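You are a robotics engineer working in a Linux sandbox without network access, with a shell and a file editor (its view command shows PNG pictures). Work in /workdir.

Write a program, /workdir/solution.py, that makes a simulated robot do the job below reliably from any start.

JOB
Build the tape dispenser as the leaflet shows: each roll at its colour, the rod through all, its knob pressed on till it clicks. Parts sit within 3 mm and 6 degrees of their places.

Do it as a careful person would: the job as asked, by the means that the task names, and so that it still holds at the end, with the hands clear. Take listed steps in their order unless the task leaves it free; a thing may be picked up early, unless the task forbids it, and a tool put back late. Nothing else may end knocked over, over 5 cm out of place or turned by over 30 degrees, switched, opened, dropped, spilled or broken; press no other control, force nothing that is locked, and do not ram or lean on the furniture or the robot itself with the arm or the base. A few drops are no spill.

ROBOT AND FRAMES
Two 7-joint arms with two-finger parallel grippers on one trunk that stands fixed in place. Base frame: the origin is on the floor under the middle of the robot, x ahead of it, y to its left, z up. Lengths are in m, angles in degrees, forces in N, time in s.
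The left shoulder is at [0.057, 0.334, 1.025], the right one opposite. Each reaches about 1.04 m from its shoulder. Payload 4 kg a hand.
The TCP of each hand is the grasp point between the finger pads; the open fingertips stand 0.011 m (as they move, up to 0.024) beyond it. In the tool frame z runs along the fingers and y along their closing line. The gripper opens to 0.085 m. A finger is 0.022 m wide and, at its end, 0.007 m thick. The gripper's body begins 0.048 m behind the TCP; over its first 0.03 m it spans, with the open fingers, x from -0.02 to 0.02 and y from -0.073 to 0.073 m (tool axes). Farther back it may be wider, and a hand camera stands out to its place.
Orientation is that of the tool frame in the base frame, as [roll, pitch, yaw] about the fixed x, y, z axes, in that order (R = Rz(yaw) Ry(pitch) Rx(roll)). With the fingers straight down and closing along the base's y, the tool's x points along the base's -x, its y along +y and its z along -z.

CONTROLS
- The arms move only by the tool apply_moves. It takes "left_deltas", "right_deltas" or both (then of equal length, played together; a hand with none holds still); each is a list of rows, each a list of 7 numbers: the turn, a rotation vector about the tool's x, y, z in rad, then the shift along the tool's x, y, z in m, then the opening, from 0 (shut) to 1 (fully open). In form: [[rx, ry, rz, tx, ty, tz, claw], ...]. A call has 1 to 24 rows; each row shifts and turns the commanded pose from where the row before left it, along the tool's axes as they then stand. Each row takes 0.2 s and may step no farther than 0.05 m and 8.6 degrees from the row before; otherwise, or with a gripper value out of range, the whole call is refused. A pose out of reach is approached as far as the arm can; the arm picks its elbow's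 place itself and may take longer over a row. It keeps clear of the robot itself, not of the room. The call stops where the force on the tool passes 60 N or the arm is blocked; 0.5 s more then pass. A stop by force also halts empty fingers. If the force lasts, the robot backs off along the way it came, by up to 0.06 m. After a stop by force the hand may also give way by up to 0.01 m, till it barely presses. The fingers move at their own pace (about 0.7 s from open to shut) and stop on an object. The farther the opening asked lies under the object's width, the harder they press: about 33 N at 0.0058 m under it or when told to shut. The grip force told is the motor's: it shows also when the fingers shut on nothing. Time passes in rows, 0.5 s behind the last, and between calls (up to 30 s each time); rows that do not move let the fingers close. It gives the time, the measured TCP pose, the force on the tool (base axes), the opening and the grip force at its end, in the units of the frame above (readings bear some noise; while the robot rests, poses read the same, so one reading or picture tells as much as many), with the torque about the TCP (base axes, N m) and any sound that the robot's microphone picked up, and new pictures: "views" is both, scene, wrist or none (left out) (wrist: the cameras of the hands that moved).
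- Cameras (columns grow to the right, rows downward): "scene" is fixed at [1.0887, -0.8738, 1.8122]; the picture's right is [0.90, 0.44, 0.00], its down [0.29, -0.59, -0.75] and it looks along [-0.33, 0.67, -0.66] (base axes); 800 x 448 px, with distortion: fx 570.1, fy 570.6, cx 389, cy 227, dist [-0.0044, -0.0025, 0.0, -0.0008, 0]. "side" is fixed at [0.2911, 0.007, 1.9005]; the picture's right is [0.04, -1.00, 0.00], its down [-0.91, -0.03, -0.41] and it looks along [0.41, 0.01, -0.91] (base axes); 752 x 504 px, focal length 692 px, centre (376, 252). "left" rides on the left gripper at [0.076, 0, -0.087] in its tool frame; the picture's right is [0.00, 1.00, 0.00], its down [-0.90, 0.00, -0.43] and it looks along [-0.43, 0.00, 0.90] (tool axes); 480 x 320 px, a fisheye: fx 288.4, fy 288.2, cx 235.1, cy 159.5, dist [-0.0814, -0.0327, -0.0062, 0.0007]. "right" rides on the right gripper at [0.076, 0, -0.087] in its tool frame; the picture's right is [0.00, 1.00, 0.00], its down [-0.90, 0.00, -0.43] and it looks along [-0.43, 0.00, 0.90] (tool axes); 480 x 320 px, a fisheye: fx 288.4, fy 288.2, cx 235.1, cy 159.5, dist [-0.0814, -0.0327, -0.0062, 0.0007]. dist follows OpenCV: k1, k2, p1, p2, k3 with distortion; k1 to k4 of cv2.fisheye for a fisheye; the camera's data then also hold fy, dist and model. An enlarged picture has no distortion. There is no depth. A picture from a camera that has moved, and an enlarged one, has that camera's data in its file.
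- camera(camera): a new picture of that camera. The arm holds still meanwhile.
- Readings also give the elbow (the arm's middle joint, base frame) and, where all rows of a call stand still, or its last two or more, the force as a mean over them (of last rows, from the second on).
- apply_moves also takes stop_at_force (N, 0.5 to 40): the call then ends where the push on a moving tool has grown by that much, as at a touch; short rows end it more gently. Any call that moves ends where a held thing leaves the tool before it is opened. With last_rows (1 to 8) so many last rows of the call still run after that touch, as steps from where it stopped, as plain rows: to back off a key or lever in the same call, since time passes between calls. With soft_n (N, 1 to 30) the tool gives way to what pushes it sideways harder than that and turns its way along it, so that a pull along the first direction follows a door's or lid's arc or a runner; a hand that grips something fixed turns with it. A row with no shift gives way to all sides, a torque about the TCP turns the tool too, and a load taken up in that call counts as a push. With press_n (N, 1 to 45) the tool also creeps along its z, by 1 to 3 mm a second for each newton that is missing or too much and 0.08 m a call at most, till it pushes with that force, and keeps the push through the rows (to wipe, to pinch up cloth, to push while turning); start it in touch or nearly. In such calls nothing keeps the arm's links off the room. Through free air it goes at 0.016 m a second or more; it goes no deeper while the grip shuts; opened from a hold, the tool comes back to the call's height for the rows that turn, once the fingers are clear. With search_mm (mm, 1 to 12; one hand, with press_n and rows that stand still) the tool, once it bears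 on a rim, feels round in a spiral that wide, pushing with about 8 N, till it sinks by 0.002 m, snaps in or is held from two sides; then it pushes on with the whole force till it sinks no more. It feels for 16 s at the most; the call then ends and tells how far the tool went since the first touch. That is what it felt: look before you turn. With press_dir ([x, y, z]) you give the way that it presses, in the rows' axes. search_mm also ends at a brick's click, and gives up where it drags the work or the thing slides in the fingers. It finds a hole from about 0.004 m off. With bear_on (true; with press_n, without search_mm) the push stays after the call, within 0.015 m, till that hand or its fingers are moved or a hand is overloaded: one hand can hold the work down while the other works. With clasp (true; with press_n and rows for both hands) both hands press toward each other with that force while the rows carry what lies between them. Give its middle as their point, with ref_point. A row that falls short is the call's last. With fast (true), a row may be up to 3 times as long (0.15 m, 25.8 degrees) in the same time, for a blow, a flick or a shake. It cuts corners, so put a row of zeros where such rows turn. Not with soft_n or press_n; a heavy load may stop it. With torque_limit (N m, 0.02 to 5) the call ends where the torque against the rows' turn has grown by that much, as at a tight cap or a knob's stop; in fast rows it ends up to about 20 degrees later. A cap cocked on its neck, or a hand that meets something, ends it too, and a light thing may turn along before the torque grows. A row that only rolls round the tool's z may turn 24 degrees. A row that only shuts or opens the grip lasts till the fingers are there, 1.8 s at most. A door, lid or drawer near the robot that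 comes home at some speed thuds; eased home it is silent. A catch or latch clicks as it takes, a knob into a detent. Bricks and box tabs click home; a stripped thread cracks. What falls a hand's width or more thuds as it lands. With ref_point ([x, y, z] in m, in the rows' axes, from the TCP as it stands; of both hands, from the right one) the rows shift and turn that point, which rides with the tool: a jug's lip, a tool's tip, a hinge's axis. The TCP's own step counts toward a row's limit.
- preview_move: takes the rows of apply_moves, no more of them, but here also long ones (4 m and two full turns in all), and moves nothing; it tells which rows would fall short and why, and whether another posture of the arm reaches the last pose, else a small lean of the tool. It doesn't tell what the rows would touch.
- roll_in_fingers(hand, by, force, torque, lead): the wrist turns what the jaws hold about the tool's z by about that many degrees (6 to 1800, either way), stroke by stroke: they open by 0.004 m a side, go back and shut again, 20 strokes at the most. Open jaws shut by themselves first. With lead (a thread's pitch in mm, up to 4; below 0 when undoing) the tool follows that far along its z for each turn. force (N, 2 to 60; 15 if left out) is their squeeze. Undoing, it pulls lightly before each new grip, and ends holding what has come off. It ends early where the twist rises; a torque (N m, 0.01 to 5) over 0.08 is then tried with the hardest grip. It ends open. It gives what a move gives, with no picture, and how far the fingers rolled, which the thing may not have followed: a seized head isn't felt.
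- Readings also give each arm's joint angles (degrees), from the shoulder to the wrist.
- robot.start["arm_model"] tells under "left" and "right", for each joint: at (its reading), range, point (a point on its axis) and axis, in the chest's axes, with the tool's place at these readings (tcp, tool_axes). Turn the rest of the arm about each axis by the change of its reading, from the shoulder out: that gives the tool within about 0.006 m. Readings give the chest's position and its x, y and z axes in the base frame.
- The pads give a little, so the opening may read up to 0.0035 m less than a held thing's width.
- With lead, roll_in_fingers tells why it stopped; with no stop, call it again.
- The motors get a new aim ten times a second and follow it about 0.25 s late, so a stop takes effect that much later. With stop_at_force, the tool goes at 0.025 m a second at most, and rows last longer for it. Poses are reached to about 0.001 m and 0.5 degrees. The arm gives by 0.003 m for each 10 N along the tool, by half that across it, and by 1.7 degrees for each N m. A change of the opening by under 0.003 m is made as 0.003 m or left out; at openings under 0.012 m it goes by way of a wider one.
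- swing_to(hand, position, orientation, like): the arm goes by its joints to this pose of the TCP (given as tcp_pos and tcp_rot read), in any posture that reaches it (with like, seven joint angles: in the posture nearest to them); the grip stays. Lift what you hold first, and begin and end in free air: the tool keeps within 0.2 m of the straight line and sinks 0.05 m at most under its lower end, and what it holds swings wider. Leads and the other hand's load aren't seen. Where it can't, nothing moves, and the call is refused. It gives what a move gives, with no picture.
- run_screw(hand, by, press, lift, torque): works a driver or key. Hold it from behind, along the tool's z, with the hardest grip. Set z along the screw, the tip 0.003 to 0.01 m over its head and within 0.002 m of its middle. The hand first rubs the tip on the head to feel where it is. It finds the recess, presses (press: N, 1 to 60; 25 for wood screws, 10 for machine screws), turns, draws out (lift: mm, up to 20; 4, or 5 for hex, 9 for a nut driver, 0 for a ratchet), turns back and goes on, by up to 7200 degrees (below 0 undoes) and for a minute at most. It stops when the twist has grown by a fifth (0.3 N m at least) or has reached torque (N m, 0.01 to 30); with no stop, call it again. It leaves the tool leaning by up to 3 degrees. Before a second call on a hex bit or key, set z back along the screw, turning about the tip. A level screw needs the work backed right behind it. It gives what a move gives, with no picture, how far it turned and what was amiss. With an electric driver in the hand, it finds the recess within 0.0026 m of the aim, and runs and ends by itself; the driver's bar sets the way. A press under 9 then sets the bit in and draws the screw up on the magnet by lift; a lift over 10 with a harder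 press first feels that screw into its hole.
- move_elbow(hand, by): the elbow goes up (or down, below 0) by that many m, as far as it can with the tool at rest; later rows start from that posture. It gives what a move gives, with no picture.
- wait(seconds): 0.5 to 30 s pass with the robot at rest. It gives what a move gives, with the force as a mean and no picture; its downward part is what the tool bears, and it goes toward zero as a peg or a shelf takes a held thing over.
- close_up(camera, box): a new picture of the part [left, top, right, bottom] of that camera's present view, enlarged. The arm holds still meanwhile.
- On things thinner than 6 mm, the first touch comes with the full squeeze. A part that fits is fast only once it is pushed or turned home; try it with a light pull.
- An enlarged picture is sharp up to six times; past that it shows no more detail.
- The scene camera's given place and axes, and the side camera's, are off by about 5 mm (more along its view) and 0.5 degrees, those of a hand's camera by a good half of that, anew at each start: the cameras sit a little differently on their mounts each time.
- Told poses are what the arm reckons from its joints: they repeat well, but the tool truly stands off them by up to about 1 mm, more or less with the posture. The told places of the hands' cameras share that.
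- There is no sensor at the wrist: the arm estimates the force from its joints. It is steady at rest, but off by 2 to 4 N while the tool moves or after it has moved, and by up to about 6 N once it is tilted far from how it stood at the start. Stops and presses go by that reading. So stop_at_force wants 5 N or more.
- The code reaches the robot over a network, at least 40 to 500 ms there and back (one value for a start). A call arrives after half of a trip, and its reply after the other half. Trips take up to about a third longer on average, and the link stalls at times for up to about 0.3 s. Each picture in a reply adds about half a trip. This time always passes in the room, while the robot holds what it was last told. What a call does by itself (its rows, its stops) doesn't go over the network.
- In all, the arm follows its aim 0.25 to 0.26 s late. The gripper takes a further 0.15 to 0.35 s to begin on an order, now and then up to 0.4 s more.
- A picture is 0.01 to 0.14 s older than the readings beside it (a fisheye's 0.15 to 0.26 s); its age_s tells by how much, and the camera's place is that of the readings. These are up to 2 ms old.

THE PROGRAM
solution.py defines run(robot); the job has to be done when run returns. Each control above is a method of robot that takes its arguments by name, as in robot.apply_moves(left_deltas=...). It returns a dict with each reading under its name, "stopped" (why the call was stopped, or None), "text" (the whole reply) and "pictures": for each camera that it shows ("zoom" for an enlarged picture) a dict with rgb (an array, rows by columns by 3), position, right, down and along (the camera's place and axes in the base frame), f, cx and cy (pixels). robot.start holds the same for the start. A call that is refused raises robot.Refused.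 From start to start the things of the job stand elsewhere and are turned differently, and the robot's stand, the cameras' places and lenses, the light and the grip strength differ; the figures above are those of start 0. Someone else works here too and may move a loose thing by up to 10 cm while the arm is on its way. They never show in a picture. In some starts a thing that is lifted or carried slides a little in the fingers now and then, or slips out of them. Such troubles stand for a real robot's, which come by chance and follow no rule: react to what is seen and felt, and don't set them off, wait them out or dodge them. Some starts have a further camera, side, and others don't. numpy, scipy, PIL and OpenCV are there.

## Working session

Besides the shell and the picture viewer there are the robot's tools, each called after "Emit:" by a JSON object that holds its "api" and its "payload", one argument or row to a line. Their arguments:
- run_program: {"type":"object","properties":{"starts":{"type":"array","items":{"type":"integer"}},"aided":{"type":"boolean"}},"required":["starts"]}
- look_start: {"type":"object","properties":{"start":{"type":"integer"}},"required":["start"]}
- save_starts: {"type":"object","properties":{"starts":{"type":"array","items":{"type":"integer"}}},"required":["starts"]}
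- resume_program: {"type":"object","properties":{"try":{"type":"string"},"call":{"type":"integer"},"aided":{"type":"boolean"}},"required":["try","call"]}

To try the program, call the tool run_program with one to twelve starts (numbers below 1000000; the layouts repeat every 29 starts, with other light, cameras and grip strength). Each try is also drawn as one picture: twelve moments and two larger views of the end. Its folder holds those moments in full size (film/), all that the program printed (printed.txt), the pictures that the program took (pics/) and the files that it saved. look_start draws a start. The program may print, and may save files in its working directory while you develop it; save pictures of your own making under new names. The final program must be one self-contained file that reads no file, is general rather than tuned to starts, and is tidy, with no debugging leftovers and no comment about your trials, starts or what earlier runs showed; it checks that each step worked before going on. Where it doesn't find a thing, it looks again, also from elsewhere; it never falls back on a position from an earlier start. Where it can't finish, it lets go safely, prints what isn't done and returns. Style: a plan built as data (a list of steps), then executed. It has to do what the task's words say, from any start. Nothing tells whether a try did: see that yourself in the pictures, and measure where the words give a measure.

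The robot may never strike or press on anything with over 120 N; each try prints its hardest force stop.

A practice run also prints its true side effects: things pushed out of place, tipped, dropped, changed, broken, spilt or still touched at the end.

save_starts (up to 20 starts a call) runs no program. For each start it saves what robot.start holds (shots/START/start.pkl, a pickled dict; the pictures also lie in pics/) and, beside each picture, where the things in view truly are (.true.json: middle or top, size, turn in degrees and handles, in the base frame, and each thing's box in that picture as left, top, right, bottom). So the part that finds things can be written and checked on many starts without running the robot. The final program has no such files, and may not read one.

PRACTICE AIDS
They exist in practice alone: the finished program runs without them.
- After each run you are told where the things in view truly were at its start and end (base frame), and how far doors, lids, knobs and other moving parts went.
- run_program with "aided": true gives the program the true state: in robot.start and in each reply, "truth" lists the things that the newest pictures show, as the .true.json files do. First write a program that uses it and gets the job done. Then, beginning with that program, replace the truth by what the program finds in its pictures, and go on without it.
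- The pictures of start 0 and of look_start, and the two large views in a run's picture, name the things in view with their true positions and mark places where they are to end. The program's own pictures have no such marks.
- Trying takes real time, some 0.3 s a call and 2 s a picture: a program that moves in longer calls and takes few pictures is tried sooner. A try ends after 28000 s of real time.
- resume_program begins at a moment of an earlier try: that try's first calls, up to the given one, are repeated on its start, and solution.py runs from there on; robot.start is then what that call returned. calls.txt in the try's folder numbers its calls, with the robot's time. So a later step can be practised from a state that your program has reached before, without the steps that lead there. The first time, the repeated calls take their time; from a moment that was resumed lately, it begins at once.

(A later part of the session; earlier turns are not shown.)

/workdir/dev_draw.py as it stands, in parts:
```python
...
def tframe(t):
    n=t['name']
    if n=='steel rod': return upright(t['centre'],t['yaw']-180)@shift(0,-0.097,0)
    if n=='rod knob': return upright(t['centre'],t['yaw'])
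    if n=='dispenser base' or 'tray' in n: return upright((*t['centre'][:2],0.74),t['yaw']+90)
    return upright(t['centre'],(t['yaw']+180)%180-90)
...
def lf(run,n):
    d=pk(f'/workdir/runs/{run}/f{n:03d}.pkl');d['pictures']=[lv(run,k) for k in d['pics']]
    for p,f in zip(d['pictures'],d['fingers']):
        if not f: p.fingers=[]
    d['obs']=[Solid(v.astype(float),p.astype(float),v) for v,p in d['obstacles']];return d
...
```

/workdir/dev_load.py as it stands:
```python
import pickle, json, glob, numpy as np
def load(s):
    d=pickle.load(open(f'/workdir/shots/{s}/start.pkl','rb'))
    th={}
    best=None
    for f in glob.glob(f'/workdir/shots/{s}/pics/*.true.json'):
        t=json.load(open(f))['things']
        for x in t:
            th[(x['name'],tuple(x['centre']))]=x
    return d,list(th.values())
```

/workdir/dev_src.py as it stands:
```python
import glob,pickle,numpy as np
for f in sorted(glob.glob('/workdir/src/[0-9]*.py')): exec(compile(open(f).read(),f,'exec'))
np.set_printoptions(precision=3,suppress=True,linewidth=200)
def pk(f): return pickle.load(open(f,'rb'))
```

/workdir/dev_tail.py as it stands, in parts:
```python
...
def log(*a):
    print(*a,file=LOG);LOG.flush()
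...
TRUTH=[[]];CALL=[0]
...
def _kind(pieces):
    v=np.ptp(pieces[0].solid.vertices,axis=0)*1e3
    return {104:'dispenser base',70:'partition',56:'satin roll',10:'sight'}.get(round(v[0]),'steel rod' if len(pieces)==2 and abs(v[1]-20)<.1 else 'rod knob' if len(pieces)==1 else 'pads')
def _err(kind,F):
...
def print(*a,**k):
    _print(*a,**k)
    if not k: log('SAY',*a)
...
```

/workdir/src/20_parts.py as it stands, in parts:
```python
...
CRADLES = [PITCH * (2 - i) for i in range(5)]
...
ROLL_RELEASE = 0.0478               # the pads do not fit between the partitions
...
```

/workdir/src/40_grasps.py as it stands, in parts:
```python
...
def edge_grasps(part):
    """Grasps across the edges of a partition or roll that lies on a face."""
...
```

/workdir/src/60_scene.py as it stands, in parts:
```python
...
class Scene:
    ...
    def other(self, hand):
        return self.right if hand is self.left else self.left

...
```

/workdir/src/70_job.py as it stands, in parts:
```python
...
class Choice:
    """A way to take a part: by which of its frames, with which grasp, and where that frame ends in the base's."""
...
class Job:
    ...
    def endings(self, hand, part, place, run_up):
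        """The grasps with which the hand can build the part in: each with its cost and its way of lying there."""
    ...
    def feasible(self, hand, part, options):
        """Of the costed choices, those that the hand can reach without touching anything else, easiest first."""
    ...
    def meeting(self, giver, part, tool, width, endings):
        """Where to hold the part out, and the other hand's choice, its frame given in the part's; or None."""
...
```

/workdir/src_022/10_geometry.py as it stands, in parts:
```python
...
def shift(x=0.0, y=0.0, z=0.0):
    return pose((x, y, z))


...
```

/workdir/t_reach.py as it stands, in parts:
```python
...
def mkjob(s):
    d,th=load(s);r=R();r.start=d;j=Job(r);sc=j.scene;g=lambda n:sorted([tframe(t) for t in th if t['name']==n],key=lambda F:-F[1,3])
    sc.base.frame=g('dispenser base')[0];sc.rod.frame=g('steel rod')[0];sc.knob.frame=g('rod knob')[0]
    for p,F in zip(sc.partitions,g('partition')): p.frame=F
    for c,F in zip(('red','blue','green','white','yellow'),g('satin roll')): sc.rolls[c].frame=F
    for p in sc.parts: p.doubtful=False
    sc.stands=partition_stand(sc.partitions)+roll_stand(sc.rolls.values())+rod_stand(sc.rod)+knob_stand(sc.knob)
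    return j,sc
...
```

```bash
cd /workdir; cat lg.sh lgs.sh; for s in 10 11 12; do echo == $s; grep -E "^STEP|^SAY" runs/023_start$s/log.txt | tr '\n' ';' | cut -c1-900; echo; grep -c hand_over runs/023_start$s/log.txt; done; ./lgs.sh 023_start10 "STEP.*rod through" 70
```

```text
#!/bin/bash
# lg.sh RUN FROM TO [m]: log between call numbers; m includes moves
awk -v a=$2 -v b=$3 -v m=$4 '{if(match($0,/#[0-9]+/)) n=substr($0,RSTART+1,RLENGTH-1)+0; if(n>=a&&n<=b&&(m!=""||$0!~/^    #/||$0~/stopped|heard/)) print}' runs/$1/log.txt | sed 's/  */ /g; s/\[ /[/g; s/-0\. /0 /g; s/\([ []\)0\. /\10 /g; s/ tilt / t/; s/ q \[[^]]*\]//; s/the force on the tool changed by as much as was asked.*/TOUCH/; s/; the commanded.*//' | cut -c1-${W:-150}
#!/bin/bash
# lgs.sh RUN PATTERN N : N log lines from the first match
grep -m1 -A$3 -E "$2" runs/$1/log.txt | sed 's/  */ /g; s/\[ /[/g; s/-0\. /0 /g; s/\([ []\)0\. /\10 /g; s/ tilt / t/; s/ F \[[^]]*\]//; s/the force on the tool changed by as much as was asked.*/TOUCH/; s/; the commanded.*//' | cut -c1-${W:-170}
== 10
STEP #0 find the parts;STEP #35 partition into slot 1;SAY partition into slot 1: test drop;STEP #86 partition into slot 2;SAY partition into slot 2: test drop;STEP #125 partition into slot 6;STEP #143 roll onto mark 1;SAY roll onto mark 1: test drop;STEP #183 rod through all;SAY rod through all: the rod is not where it was;SAY rod through all: test drop;SAY rod through all: the rod cannot be gripped where it lies;SAY rod through all: the rod cannot be gripped where it lies;SAY rod through all: the rod cannot be gripped where it lies;SAY FAILED rod through all;STEP #239 knob onto the rod;SAY knob onto the rod: test drop;SAY knob onto the rod: the knob has come off the rod;SAY knob onto the rod: the knob has to go back on its stand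 for a new grip;SAY knob onto the rod: the knob has come off the rod;SAY knob onto the rod: the knob has come off the rod;SAY knob onto the rod: the knob cannot 

2
== 11
STEP #0 find the parts;STEP #35 partition into slot 1;SAY partition into slot 1: test drop;STEP #89 partition into slot 2;SAY partition into slot 2: test drop;STEP #144 partition into slot 6;STEP #163 roll onto mark 1;SAY roll onto mark 1: test drop;STEP #202 rod through all;SAY rod through all: test drop;SAY rod through all: the rod's tip cannot be brought before the hole;SAY rod through all: the rod's tip cannot be brought before the hole;SAY rod through all: the rod's tip cannot be brought before the hole;SAY rod through all: the rod's tip cannot be brought before the hole;SAY FAILED rod through all;STEP #348 knob onto the rod;SAY knob onto the rod: test drop;SAY knob onto the rod: the knob has to go back on its stand for a new grip;SAY knob onto the rod: the knob has come off the rod;SAY knob onto the rod: the knob cannot be gripped where it lies;SAY knob onto the rod: the knob has c

4
== 12
STEP #0 find the parts;STEP #35 partition into slot 1;SAY partition into slot 1: test drop;STEP #73 partition into slot 2;SAY partition into slot 2: test drop;STEP #126 partition into slot 6;SAY partition into slot 6: the partition is not where it was;STEP #158 roll onto mark 1;SAY roll onto mark 1: test drop;SAY roll onto mark 1: the white roll cannot be gripped where it lies;SAY roll onto mark 1: the white roll cannot be gripped where it lies;SAY roll onto mark 1: the white roll cannot be gripped where it lies;SAY roll onto mark 1: the white roll cannot be gripped where it lies;SAY FAILED roll onto mark 1;STEP #227 rod through all;SAY rod through all: the rod is not where it was;SAY rod through all: the rod is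 not where it was;SAY rod through all: the rod is not where it was;SAY rod through all: the rod is not where it was;SAY rod through all: the rod is not where it was;SAY FAILED rod

2
STEP #183 rod through all
 #184 t267.9 apply r p [688.8 -70.8 852.6] w 0.0365 q [44 61 53 58 -45 70 -58]
 #185 t270.1 apply r p [637.4 -305.7 850.9] w 0.0365 q [8 54 42 78 -64 81 -39]
 #186 f70 v[62] pick_up rod 0.40/0.21/88 d [0.7 -0.5 0.3 0 0 0.2] err [-0.9 -0.3 -0.2] yaw 0.3 t90
SAY rod through all: the rod is not where it was
 #187 t272.4 apply r p [603. -299.2 891.1] w 0.0365 q [25 44 49 85 -46 70 -19]
 #188 t274.9 apply r p [568.3 -291.9 931.3] w 0.0365 q [38 24 44 112 -34 30 27]
 #189 search v[63] rod 3.3s 0.59 [645 -288 752 0 -87 3] err [1. 0.5 -9.1] y| 0.57 [642 -288 776 -1 91 3] err [-3.2 1. 20.1] y|
 #190 t279.7 apply r p [572.6 -195.3 901.5] w 0.0365 q [52 30 45 111 -37 24 16]
 #192 t281.3 apply r p [586.5 -65.5 848.8] w 0.0365 q [61 45 45 98 -38 31 -1]
 #194 t283.0 apply r p [582.3 -195.8 849.4] w 0.0365 q [42 35 33 113 -42 15 21]
 #196 t284.6 apply r p [586.2 -326.2 849.3] w 0.0365 q [17 32 23 113 -44 18 40]
 #197 search v[64, 65, 66, 67] rod 10.7s 0.53 [643 -289 760 -4 5 1] err [0 -0.5 -5.7] y| 0.52 [644 -289 761 5 -17 2] err [-2.6 -0.1 10.8] y|
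 #197 f71 v[64, 65, 66, 67] examine rod 0.97/0.85/248 d [5.2 -0.4 1.5 -1. 0 4.9] err [1. -0.3 -12. ] yaw -0.9 t90
 #197 f72 v[64, 65, 66, 67] examine rod 0.97/0.82/231 d [0.7 0.7 -2.5 -2.1 0 -0.4] err [0.9 -0.2 -11.8] yaw -0.8 t90
 #197 f73 v[64, 65, 66, 67] examine rod 0.97/0.86/238 d [-0.5 0.1 -2.5 -12.7 0 1.8] err [1.1 -0.3 -13.1] yaw -1.0 t90
 #197 f74 v[64, 65, 66, 67] examine rod 0.23/0.03/67 d [-1.5 0.4 0.6 0.5 0 3.6] err [-73.2 -153.9 -10.4] yaw -55.5 t90
 #198 t298.5 apply r p [612.3 -314.8 855.1] w 0.0365 q [14 40 32 97 -50 49 2]
 #199 t300.6 apply r p [638.3 -303.5 850.7] w 0.0365 q [10 51 38 79 -56 73 -45]
 #200 f75 v[68] pick_up rod 0.63/0.24/87 d [0.5 0.8 1.8 0 0 0.1] err [1.2 0.7 -10.3] yaw -0.9 t90
 #201 t301.8 apply r p [639. -302.7 820.3] w 0.0365 q [10 54 38 80 -58 71 -42]
 #202 t304.3 feel r p [642.8 -302.5 776.1] w 0.0365 q [9 58 35 80 -60 67 -40]
 #203 f76 v[69] pick_up rod 0.85/0.59/68 d [-0.1 -1.7 0.4 0 0. 1.4] err [-1.2 -1. -9.9] yaw 0.5 t90
 #204 t305.8 apply r p [642.9 -302.5 776.4] w 0.0215 q [9 58 35 80 -60 67 -40]
 #205 t307.0 apply r p [640.6 -302.5 801.3] w 0.0215 q [9 55 36 80 -58 69 -42]
 #206 t308.3 apply r p [641.2 -303.4 869.8] w 0.0215 q [10 50 39 77 -55 75 -47]
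 #207 t309.3 apply r p [640.4 -308.2 869.3] w 0.0215 q [10 50 39 77 -55 76 -46]
 #208 t311.2 apply r p [639.9 -309. 869.4] w 0.0415 q [10 50 39 77 -55 76 -46]
SAY rod through all: test drop
 #209 t313.2 apply r p [603.3 -303. 900. ] w 0.0415 q [24 40 42 88 -39 61 -22]
 #210 t315.8 apply r p [566.4 -297.5 931.6] w 0.0415 q [29 22 32 112 -25 27 19]
 #211 search v[70] rod 3.0s 0.48 [707 -298 752 9 -174 1] err [-3.2 0.7 -0.5] y| 0.45 [695 -298 785 2 -142 9] err [-11.2 0.5 22. |
 #212 t320.2 apply r p [627.8 -205.6 902.3] w 0.0415 q [39 33 34 101 -28 27 9]
 #214 t322.0 apply r p [641.4 -75.8 848.6] w 0.0415 q [49 46 36 88 -28 33 -6]
 #216 t323.6 apply r p [629.4 -205.7 849.2] w 0.0415 q [31 36 20 110 -29 5 11]
 #218 t325.3 apply r p [642.1 -336.2 848.6] w 0.0415 q [9 36 15 102 -27 21 24]
 #219 search v[71, 72, 73, 74] rod 10.6s 0.42 [705 -300 756 2 -90 6] err [-3.1 -1.1 -0.4] y| 0.40 [705 -300 756 2 92 11] err [-3.3 -2. 18.6] y|
 #219 f77 v[71, 72, 73, 74] examine rod 0.87/0.59/223 d [-0.9 -1.2 -2.3 4.3 0 1.8] err [0.4 -0.5 -5.8] yaw 2.4 t92
 #219 f78 v[71, 72, 73, 74] examine rod 0.86/0.59/226 d [-1.5 0.5 -2.4 -0.7 0 1.7] err [0.4 -0.5 -4.8] yaw 2.3 t92
 #219 f79 v[71, 72, 73, 74] examine rod 0.86/0.58/224 d [1.3 0.3 2.4 0.9 0 -11.6] err [-0.2 -0.3 -2.3] yaw 2.6 t92
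 #219 f80 v[71, 72, 73, 74] examine rod 0.31/0.01/68 d [-1.9 -2.2 0.2 -9.2 0 -8.6] err [-83.9 -121.9 -12.6] yaw -76.7 t92
SAY rod through all: the rod cannot be gripped where it lies
 #220 t339.8 apply r p [632.5 -302.8 930.9] w 0.0415 q [20 28 24 100 -21 31 15]
 #221 search v[75] rod 3.0s 0.47 [706 -298 751 -4 94 5] err [-3.4 0.7 0.4] y| 0.44 [707 -298 754 61 -81 60] err [-87.2 -74.2 -2.9|
 #222 t344.4 apply r p [626.8 -204.8 900.5] w 0.0415 q [34 32 27 101 -19 25 1]
 #224 t346.9 apply r p [643.8 -76.5 848.9] w 0.0415 q [47 45 31 88 -21 31 -12]
 #226 t348.5 apply r p [629.9 -206.2 849.2] w 0.0415 q [29 36 18 110 -21 5 3]
 #228 t350.9 apply r p [641.8 -335. 848.9] w 0.0415 q [6 36 10 102 -18 20 17]
 #229 search v[76, 77, 78, 79] rod 10.4s 0.42 [706 -299 755 -7 90 2] err [-3. -1. -2.3] y| 0.40 [706 -299 757 8 2 5] err [-3.4 -1.4 18.1] y|
 #229 f81 v[76, 77, 78, 79] examine rod 0.87/0.40/364 d [-3.7 -0.5 1.2 1.1 0 -3.4] err [-0.5 0.3 -1.8] yaw 2.8 t92
 #229 f82 v[76, 77, 78, 79] examine rod 0.90/0.76/182 d [0 1. 1.8 0.1 0 1.9] err [-1.1 0.3 0.8] yaw 3.1 t92
 #229 f83 v[76, 77, 78, 79] examine rod 0.84/0.44/350 d [1.9 0.2 -2.1 -10.8 0 -1.4] err [0 0.2 -2.2] yaw 2.3 t92
 #229 f84 v[76, 77, 78, 79] examine rod 0.25/0.01/78 d [-1.4 -3.3 -0.5 -2.6 0 5. ] err [-85.1 -116.9 21.7] yaw -79.4 t92
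SAY rod through all: the rod cannot be gripped where it lies
 #230 t365.6 apply r p [632.6 -301.5 931.1] w 0.0415 q [15 28 17 100 -14 30 9]
 #231 search v[80] rod 3.3s 0.43 [705 -299 752 -2 0 4] err [-0.5 0.1 -3.3] y| 0.42 [704 -298 759 80 -60 87] err [-86.7 -128.9 |
 #232 t370.2 apply r p [629.8 -205.8 901.5] w 0.0415 q [30 32 21 100 -12 25 -5]
 #234 t371.9 apply r p [645.5 -75.6 847.8] w 0.0415 q [43 44 25 87 -12 31 -19]
 #236 t373.6 apply r p [632.2 -206.5 848.3] w 0.0415 q [29 36 17 110 -10 5 -7]
 #238 t375.2 apply r p [645.2 -336.9 848.7] w 0.0415 q [1 36 3 101 -7 20 7]
 #239 search v[81, 82, 83, 84] rod 11.1s 0.41 [705 -300 756 -2 2 5] err [-2.8 -1.6 0.7] y| 0.37 [705 -299 757 -32 -42 -86] err [101. -96. 15.6|
 #239 f85 v[81, 82, 83, 84] examine rod 0.87/0.69/163 d [2.4 -0.4 2.9 -3.6 0 1. ] err [0.3 -0.5 -6.4] yaw 2.5 t92
 #239 f86 v[81, 82, 83, 84] examine rod 0.87/0.65/167 d [2.6 1.2 -1.5 -4.6 0 -0.8] err [0.9 -0.8 -8.7] yaw 2.1 t92
 #239 f87 v[81, 82, 83, 84] examine rod 0.19/0.00/53 d [-0.5 2.6 0.6 0.6 0 6.3] err [103.6 -87.3 8.8] yaw -86.5 t92
 #239 f88 v[81, 82, 83, 84] examine rod 0.26/0.01/76 d [-1.1 -3.6 0 -1.1 0 -0.9] err [-87.6 -111.7 11.7] yaw -83.0 t92
SAY rod through all: the rod cannot be gripped where it lies
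SAY FAILED rod through all
STEP #239 knob onto the rod
 #240 t391.2 apply r p [480.2 -459.9 1030.5] w 0.0415 q [-23 4 2 111 -15 43 33]
 #241 t393.6 apply l p [555.3 395.1 939.5] w 0.036 q [-17 25 -2 98 -17 48 -20]
 #242 t395.8 apply l p [630.6 329.2 848.6] w 0.036 q [-3 47 9 75 -24 63 -69]
```

View /workdir/runs/023_start10/film.png

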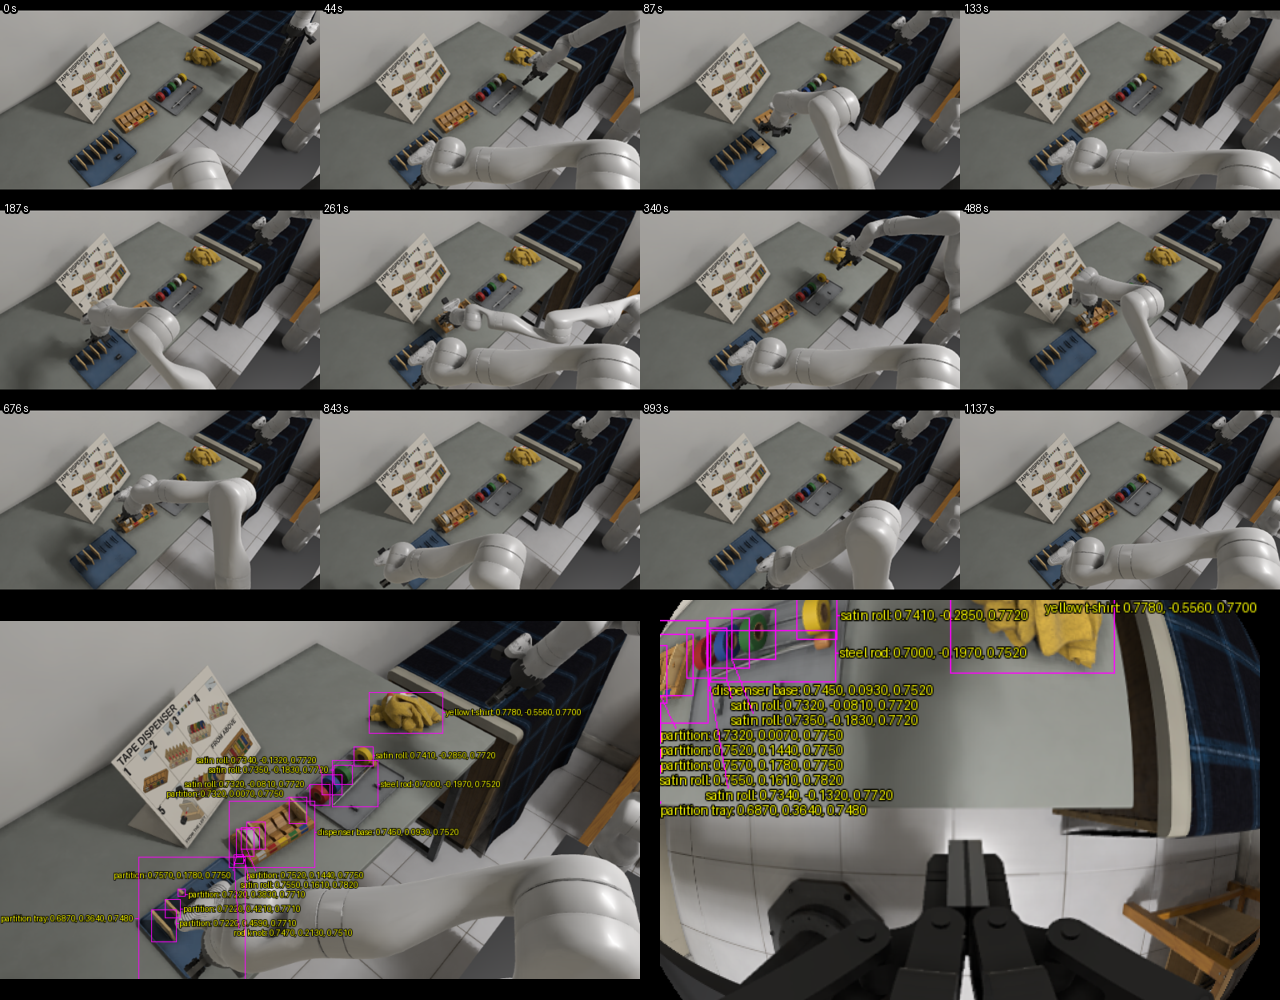

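```bash
cd /workdir && cat t_v.py show.py; python t_v.py 023_start10 3 70 71 75 && python -c "
import cv2;print(cv2.imread('tmp/a.png').shape)"; ./lgs.sh 023_start12 "STEP.*rod through" 30 | grep -v apply
```

```text
import sys
from dev_draw import *
run=sys.argv[1];cols=int(sys.argv[2]);ims=[];lab=[]
for n in map(int,sys.argv[3:]):
    d=lf(run,n)
    for p in d['pictures']:
        ims.append(draw(p,pieces_for(d),d['frame'],d['obs'],img=raw(p)));lab.append(f'f{n} v{p.n}')
sheet(ims,cols,labels=lab);small(1400)
import sys
from dev_draw import *
run=sys.argv[1];cols=int(sys.argv[2]);ns=[int(x) for x in sys.argv[3:]]
sheet([raw(lv(run,n)) for n in ns],cols,labels=ns)
(933, 1400, 3)
STEP #227 rod through all
 #230 f89 v[87] pick_up rod 0.65/0.45/146 d [-0.2 -0.2 0.8 0 0 -0.1] err [1.5 -0.5 1. ] yaw 0.2 t90
 #232 t443.0 feel r p [654.9 -313.8 787.3] w 0.0365 q [-13 59 2 67 -34 66 -49] stopped in row 3 (right hand): TOUCH
SAY rod through all: the rod is not where it was
 #236 search v[88] rod 3.4s 0.58 [657 -297 757 -10 89 5] err [3.2 0.1 -6.7] y| 0.57 [656 -296 757 3 1 105] err [-75.3 -119.8 |
 #244 search v[89, 90, 91, 92] rod 10.5s 0.55 [655 -297 762 -11 118 3] err [1.2 -0.3 -0.3] y| 0.48 [656 -297 761 -91 55 85] err [-69.6 -138.8 |
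 #244 f90 v[89, 90, 91, 92] examine rod 0.94/0.41/375 d [-0.9 0.2 -1.5 -0.1 0 2.3] err [1.5 0.2 -2.1] yaw 0.3 t90
 #244 f91 v[89, 90, 91, 92] examine rod 0.94/0.42/377 d [3. 0.5 2.3 -0.7 0 1. ] err [1.5 0.2 -2. ] yaw 0.3 t90
 #244 f92 v[89, 90, 91, 92] examine rod 0.22/0.00/69 d [0.4 -1.1 -0.2 -5.7 0 -2.3] err [-63.5 -147.1 -3.3] yaw -67.0 t90
 #244 f93 v[89, 90, 91, 92] examine rod 0.15/0.01/64 d [-1.3 2.2 -0.3 3.4 0 -0.8] err [-57.1 -32. 22.8] yaw 40.2 t90
 #247 f94 v[93] pick_up rod 0.55/0.36/117 d [-0.2 -0.2 1. 0 0 -0.1] err [1.5 0 -1. ] yaw 0.1 t90
 #249 t485.2 feel r p [655.4 -312.7 787.3] w 0.0365 q [-16 59 -6 68 -27 63 -53] stopped in row 3 (right hand): TOUCH
SAY rod through all: the rod is not where it was
 #253 search v[94] rod 3.5s 0.57 [658 -296 752 -78 68 83] err [-74.1 -117.6 | 0.57 [654 -295 775 135 -106 -12] err [-76.7 -117.1 3|
```

View /workdir/tmp/a.png

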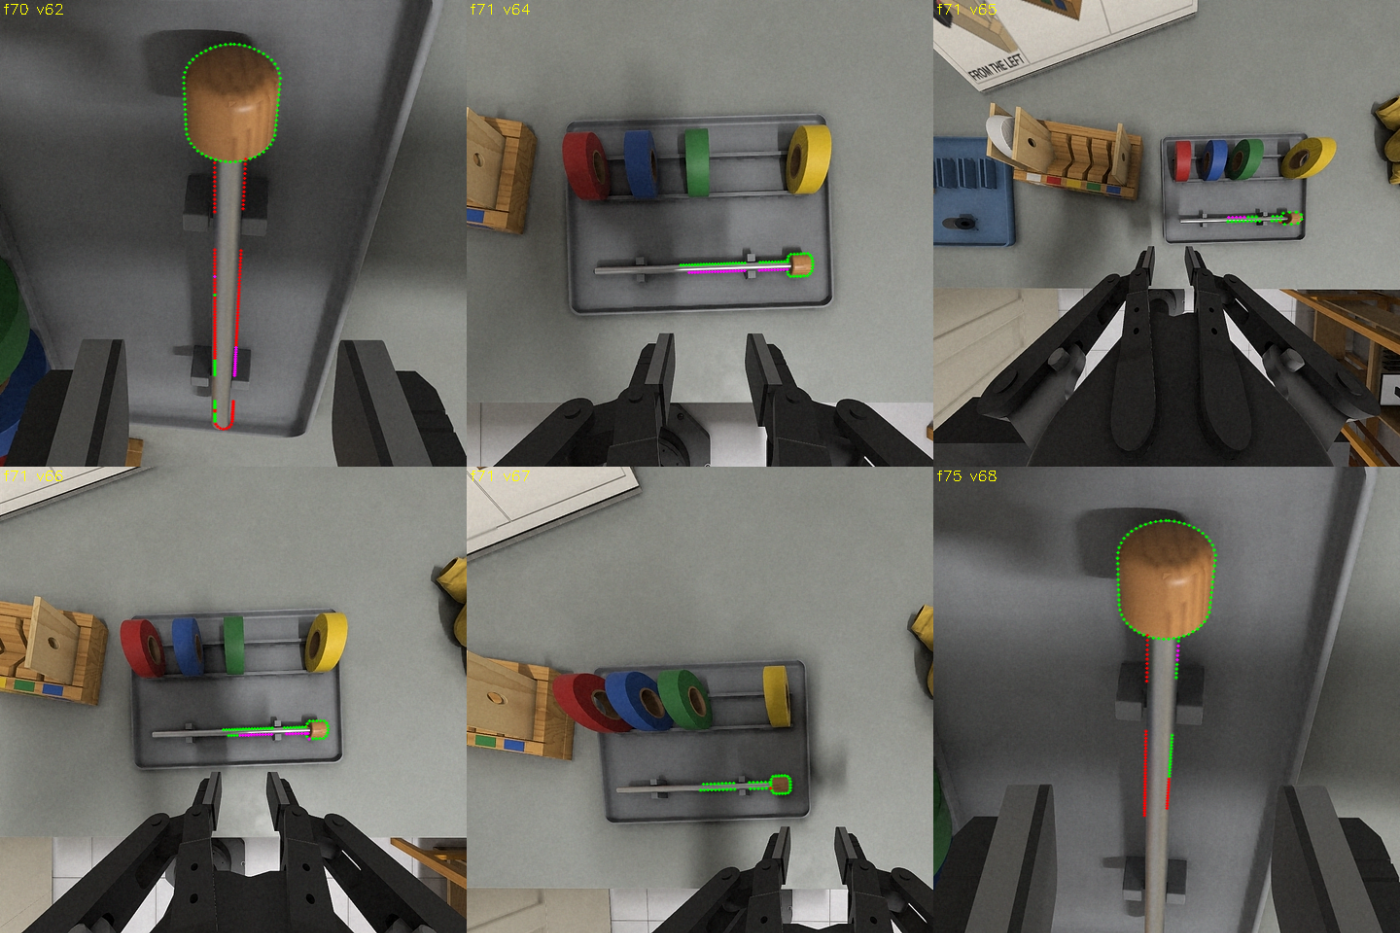

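```bash
cd /workdir && ./lgs.sh 023_start12 "SAY roll onto mark 1: test" 22 | grep -v apply; ./lgs.sh 023_start12 "STEP.*slot 6" 24 | grep -v apply;  ./lgs.sh 023_start11 "SAY rod through all: test" 75 | grep -v apply | head -30
```

```text
SAY roll onto mark 1: test drop
 #171 search v[58] white roll 1.7s 0.45 [544 -218 773 5 -16 -11] err [-151.2 66.7 1| 0.45 [559 -224 807 -66 -4 157] err [-136.4 61.2 5|
 #179 search v[59, 60, 61, 62] white roll 4.8s 0.23 [524 -235 843 -17 99 -106] err [-170.5 50.4 8| 0.22 [522 -239 836 -114 33 -33] err [-173.4 46.4 8|
 #179 f65 v[59, 60, 61, 62] examine roll 0.00/0.00/0 d [0 0. 0 0. 0 0.] err [-151.2 66.7 18.6] yaw -42.6 t90
 #179 f66 v[59, 60, 61, 62] examine roll 0.03/0.00/11 d [6.5 2.2 0.1 -0.3 0 1.8] err [-175.1 46.7 85.8] yaw 64.7 t90
 #179 f67 v[59, 60, 61, 62] examine roll 0.06/0.02/24 d [-2.2 0.5 -2. -2.8 0 -2.4] err [-176.4 46.2 82.5] yaw -50.0 t90
 #179 f68 v[59, 60, 61, 62] examine roll 0.04/0.00/23 d [0.9 3.6 -0.8 13.5 0 -3.6] err [-158.4 51. 86.2] yaw 26.3 t90
 #187 search v[63, 64, 65, 66] white roll 4.9s 0.13 [525 -229 804 -76 -25 32] err [-169.6 55.9 5| 0.13 [530 -227 812 -20 -122 72] err [-165.4 58. 5|
 #187 f69 v[63, 64, 65, 66] examine roll 0.03/0.00/13 d [0.9 0.4 -0.5 -6.9 0 4.8] err [-136.7 60.9 51.9] yaw -32.6 t90
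 #187 f70 v[63, 64, 65, 66] examine roll 0.00/0.00/0 d [0 0. 0 0. 0 0.] err [-169.6 55.9 50. ] yaw 10.7 t90
 #187 f71 v[63, 64, 65, 66] examine roll 0.00/0.00/0 d [0 0. 0 0. 0 0.] err [-165.4 58. 57.8] yaw -23.3 t90
 #187 f72 v[63, 64, 65, 66] examine roll 0.00/0.00/0 d [0 0. 0 0. 0 0.] err [-169.6 65.5 55. ] yaw -13.8 t90
 #189 search v[67] white roll 1.4s 0.74 [694 -283 774 -127 -39 63] err [-0.5 1.5 20.3] y| 0.50 [514 -282 808 -9 -166 23] err [-181.5 2.7 5|
STEP #126 partition into slot 6
 #129 f50 v[45] pick_up partition 0.35/0.31/51 d [-2. 0.2 1.5 -0.6 0.4 -3.5] err [0.2 -0.5 1.5] yaw -2.8 t4
SAY partition into slot 6: the partition is not where it was
 #132 search v[46] partition 1.6s 0.94 [733 343 783 0 96 1] err [-2.3 1.3 11.8] y| 0.93 [727 343 810 0 -91 0] err [-8.2 1. 39.2] y|
 #140 search v[47, 48, 49, 50] partition 4.5s 0.83 [735 342 772 0 179 -1] err [0.1 0.3 1.1] yaw | 0.74 [734 342 782 -2 -3 0] err [-1.2 -0.2 10.5] y|
 #140 f51 v[47, 48, 49, 50] examine partition 0.64/0.02/210 d [-5.5 -2.2 -4.7 1.5 -2.3 -3.2] err [-6.3 -0.9 17.7] yaw -1.0 t4
 #140 f52 v[47, 48, 49, 50] examine partition 0.96/0.86/318 d [-0.3 -0.7 0 3.5 0.9 0.1] err [0.3 -0.4 1.1] yaw -0.1 t4
 #140 f53 v[47, 48, 49, 50] examine partition 0.96/0.88/320 d [1. 0.1 -9.5 -1.9 3.1 -0.4] err [0.3 -0.4 1.1] yaw -0.1 t4
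 #140 f54 v[47, 48, 49, 50] examine partition 0.62/0.08/181 d [-1.4 0 -1.1 0 -3.6 -1.6] err [-7.7 1. 8.8] yaw 0.4 t4
 #140 f55 v[47, 48, 49, 50] examine partition 0.97/0.88/324 d [0 0 0. 0 0 0.] err [0.3 -0.4 1.1] yaw -0.1 t4
 hole 1.26
 hole 0.16
 #142 f56 v[51] pick_up partition 0.99/0.76/139 d [-1.1 0.1 -1.5 -0.4 0.1 0 ] err [-0.8 -0.4 -0.4] yaw -0.1 t4
 #144 t272.9 feel l p [730.9 343.2 798.7] w 0.0244 q [-3 51 1 79 -13 31 13]
 #145 f57 v[52] pick_up partition 0.99/0.71/149 d [0.3 -0.2 0.3 0.1 -1. -0.1] err [-0.5 -0.6 -0.1] yaw -0.2 t4
SAY rod through all: test drop
 #216 search v[68] rod 3.0s 0.55 [588 -274 758 -12 96 8] err [0.3 0.7 2.9] yaw | 0.55 [586 -274 778 -84 54 78] err [-72.3 -123.9 1|
 #224 search v[69, 70, 71, 72] rod 10.4s 0.55 [586 -275 763 -16 132 0] err [-0.8 -0.5 2.4] y| 0.49 [586 -274 765 102 -101 35] err [-77.5 -92.5 19.8|
 #224 f80 v[69, 70, 71, 72] examine rod 0.91/0.27/354 d [-2.5 -0.2 -1.3 1.1 0 -3.8] err [0.5 0.2 -1. ] yaw 1.6 t95
 #224 f81 v[69, 70, 71, 72] examine rod 0.91/0.26/363 d [0.9 0.8 2.1 0.6 0 -0.3] err [0.4 0.3 -0.8] yaw 1.6 t95
 #224 f82 v[69, 70, 71, 72] examine rod 0.27/0.10/72 d [-0.5 0.9 2.5 -2.6 0 0. ] err [-78.2 -90.8 20.9] yaw 77.4 t95
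 #224 f83 v[69, 70, 71, 72] examine rod 0.19/0.00/50 d [-4.3 0.5 -2.3 0 0 0.5] err [34.6 -189.4 15.7] yaw -1.2 t95
 #227 f84 v[73] pick_up rod 0.48/0.37/112 d [-0.1 -0.4 -1.5 0 0 0.4] err [-0.8 -0.5 -1.8] yaw 2.0 t95
 #229 t383.3 feel r p [596.4 -288.3 778.1] w 0.0367 q [-1 70 13 46 -27 96 -72]
 #230 f85 v[74] pick_up rod 0.53/0.38/76 d [0.1 1.3 -0.1 0 0 0 ] err [-1. 0.7 -2. ] yaw 2.0 t95
 #236 f86 v[75] track_base base 0.97/0.90/482 d [-0.3 -0.8 -0.7 0 0. 0 ] err [0.2 -0.2 0.2] yaw 0.4 t0
 #239 f87 v[76, 77] aim_rod rod 0.92/0.85/156 d [0.2 -0.5 1.2 0 0 -0.7] err [2.3 -0.3 -7.7] yaw 0.7 t84
 pitch None
SAY rod through all: the rod's tip cannot be brought before the hole
 #242 t403.3 feel r p [596.4 -288.1 778. ] w 0.0216 q [-1 70 13 47 -27 96 -72]
 #248 search v[78] rod 3.3s 0.57 [587 -274 758 -15 178 -6] err [1.6 0.6 -0.6] y| 0.55 [588 -273 752 158 -75 -3] err [-56.4 -154.9 |
 #256 search v[79, 80, 81, 82] rod 11.0s 0.54 [585 -275 763 -13 111 1] err [-0.1 -0.8 2.5] y| 0.48 [585 -275 763 178 15 3] err [32.4 -191.1 1|
 #256 f88 v[79, 80, 81, 82] examine rod 0.91/0.22/358 d [1. -0.6 -2.5 2.5 0 -0.1] err [0.6 -0.3 -2.3] yaw 0.9 t95
 #256 f89 v[79, 80, 81, 82] examine rod 0.91/0.24/351 d [2.2 0.8 1.8 0.4 0 -1.1] err [0.6 -0.3 -2.3] yaw 0.8 t95
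 #256 f90 v[79, 80, 81, 82] examine rod 0.23/0.00/63 d [0.5 -1. 2.9 0.2 0 1.9] err [29.8 -190.6 10.7] yaw -1.2 t95
 #256 f91 v[79, 80, 81, 82] examine rod 0.18/0.01/57 d [2.7 -1.2 -2.1 -0.7 0 -1.6] err [-41. -170.7 -0.8] yaw -47.3 t95
 #259 f92 v[83] pick_up rod 0.49/0.37/115 d [-0.7 -0.4 0 0 0. 0.7] err [-1. -1. -1.5] yaw 1.5 t95
 #261 t446.6 feel r p [595.7 -287.6 778.9] w 0.0357 q [-4 69 5 48 -22 94 -76]
 #262 f93 v[84] pick_up rod 0.53/0.39/75 d [0 1.8 -0.4 0 0. -0.1] err [-1.3 0.7 -2.1] yaw 1.4 t95
 #268 f94 v[85] track_base base 0.97/0.89/483 d [-0.3 0.1 -0.1 0 0. 0 ] err [-0.2 -0.1 0.1] yaw 0.4 t0
 #271 f95 v[86, 87] aim_rod rod 0.90/0.84/149 d [0.1 -1.1 1. 0 0 -0.8] err [3. -1. -9.1] yaw 1.4 t84
 pitch None
SAY rod through all: the rod's tip cannot be brought before the hole
 #274 t466.1 feel r p [595.9 -287.8 778.7] w 0.0216 q [-4 69 5 47 -22 94 -76]
 #280 search v[88] rod 3.6s 0.58 [588 -273 753 -11 89 8] err [1.2 0.7 -3. ] y| 0.56 [587 -272 756 162 -76 1] err [-54.3 -155.4 |
```

```bash
cd /workdir && ./lg.sh 023_start12 190 204 | cut -c1-130; python - <<'EOF'
from dev_draw import *
for n in (81,84,85,87):
    d=lf('023_start11',n);F=d['frame'];print(n,F[:3,3]*1e3,'pitch',np.degrees(np.arcsin(F[2,1])),[(t['centre'],t['tilt'],t['yaw']) for t in d['pictures'][0].truth if t['name']=='steel rod'])
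EOF
python t_v.py 023_start11 3 81 87; python show.py 023_start12 3 58 67 68 69 70 71 && cp tmp/a.png tmp/b.png && python t_v.py 023_start11 3 81 87
```

```text
 #197 search v[68, 69, 70, 71] white roll 5.0s 0.64 [696 -285 765 -36 -87 59] err [0.9 0.5 11.4] y| 0.49 [695 -283 774 -39 -60 157
 #197 f73 v[68, 69, 70, 71] examine roll 0.66/0.23/287 d [10.4 13.9 7.4 4.1 0 -11.7] err [1.6 0.4 1.6] yaw -9.0 t90
 #197 f74 v[68, 69, 70, 71] examine roll 0.62/0.19/262 d [-5.1 5.5 -1.3 0.6 0 -0.8] err [2.4 -0.8 4. ] yaw -14.5 t90
 #197 f75 v[68, 69, 70, 71] examine roll 0.66/0.24/287 d [4.3 13.6 -11.8 -19. 0 5.2] err [1.7 0.4 1.5] yaw -6.9 t90
 #197 f76 v[68, 69, 70, 71] examine roll 0.15/0.04/63 d [0.4 -0.1 -2.3 4.5 0 -0.8] err [-2.9 10.8 21. ] yaw -25.7 t90
SAY roll onto mark 1: the white roll cannot be gripped where it lies
 #199 search v[72] white roll 1.5s 0.73 [694 -284 778 -119 26 -54] err [-0.9 0.6 23.7] y| 0.41 [639 -262 797 -13 -5 96] err [-56.2
81 [ 586.848 -274.298  760.821] pitch -5.665390311596424 [([0.567, -0.18, 0.752], 95, 10.0)]
84 [ 586.2   -274.945  759.531] pitch -5.494062253995696 [([0.567, -0.18, 0.752], 95, 10.0)]
85 [ 585.98  -273.712  759.28 ] pitch -5.497052423488899 [([0.567, -0.18, 0.752], 95, 10.0)]
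87 [ 761.398 -207.408  788.728] pitch 0.3549205723698702 [([0.746, -0.111, 0.797], 84, 7.0)]
```

View /workdir/tmp/a.png

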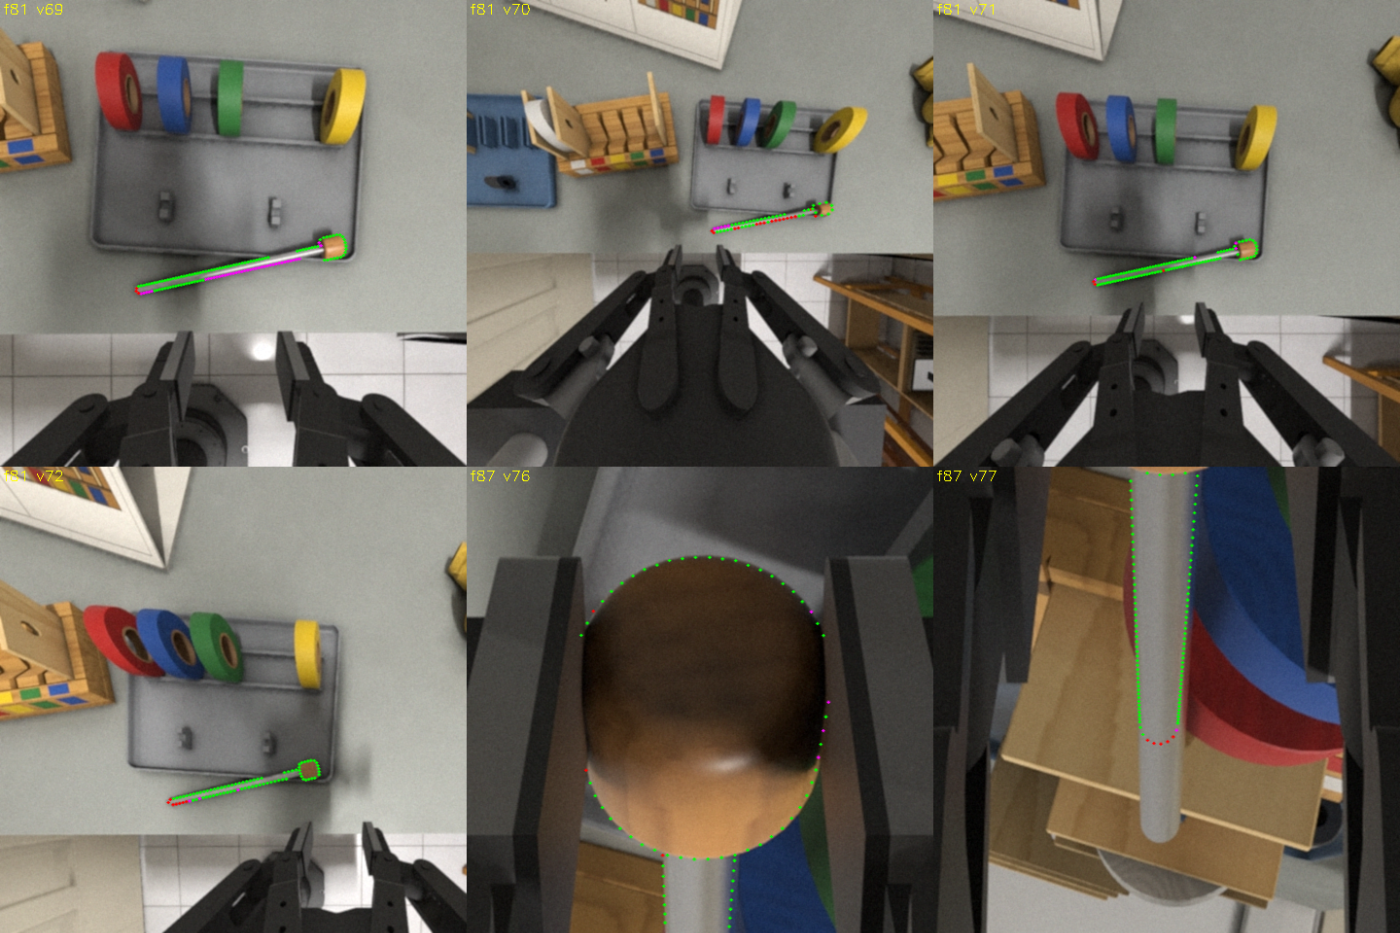

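```bash
cd /workdir && cat >> dev_tail.py <<'EOF'
_rec=Job.recover;NR=[0]
def recover(self):
    NR[0]+=1;sc=self.scene
    pickle.dump(dict(parts=[(p.frame,p.doubtful,p.place,p.rest) for p in sc.parts],stands=[s.vertices for s in sc.stands],marks=sc.marks,truth=TRUTH[0]),open(f's{NR[0]:02d}.pkl','wb'));log('  state',NR[0]);_rec(self)
Job.recover=recover
EOF
cat > t_roll.py <<'EOF'
from t_reach import *
j,sc=mkjob(12);d=lf('023_start12',73);F=d['frame'];print(F)
p=sc.rolls['white'];p.frame=F
tr=d['pictures'][0].truth
rs=sorted([tframe(t) for t in tr if t['name']=='satin roll' and t['centre'][2]>0.76],key=lambda F:-F[1,3])
for c,G in zip(('red','blue','green','yellow'),rs): sc.rolls[c].frame=G;print(c,G[:3,3])
print([t for t in tr if t['name']=='satin roll' and t['centre'][2]<0.76])
place=shift(0,CRADLES[0],ROLL_RELEASE)
for h in j.hands:
    op=[(g.cost,Choice(F,g)) for g in edge_grasps(p)]
    fs=list(j.feasible(h,p,op));print(h.name,len(fs))
    en=j.endings(sc.other(h),p,place,0);print('endings',len(en))
    print([j.meeting(h,p,c.grasp.tool,c.grasp.width,en) is not None for c in fs[:10]])
EOF
python t_roll.py; python t_v.py 023_start12 4 73
```

```text
[[ 0.487  0.24  -0.839  0.697]
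 [ 0.786 -0.54   0.302 -0.285]
 [-0.381 -0.807 -0.452  0.756]
 [ 0.     0.     0.     1.   ]]
red [ 0.716 -0.083  0.772]
blue [ 0.724 -0.134  0.772]
green [ 0.732 -0.184  0.772]
yellow [ 0.751 -0.284  0.772]
[{'name': 'satin roll', 'centre': [0.695, -0.285, 0.754], 'size': [0.02, 0.056, 0.056], 'yaw': -57.0, 'tilt': 90, 'foot_top_z': [0.744, 0.764]}]
left 0
endings 5
[]
right 0
endings 8
[]
```

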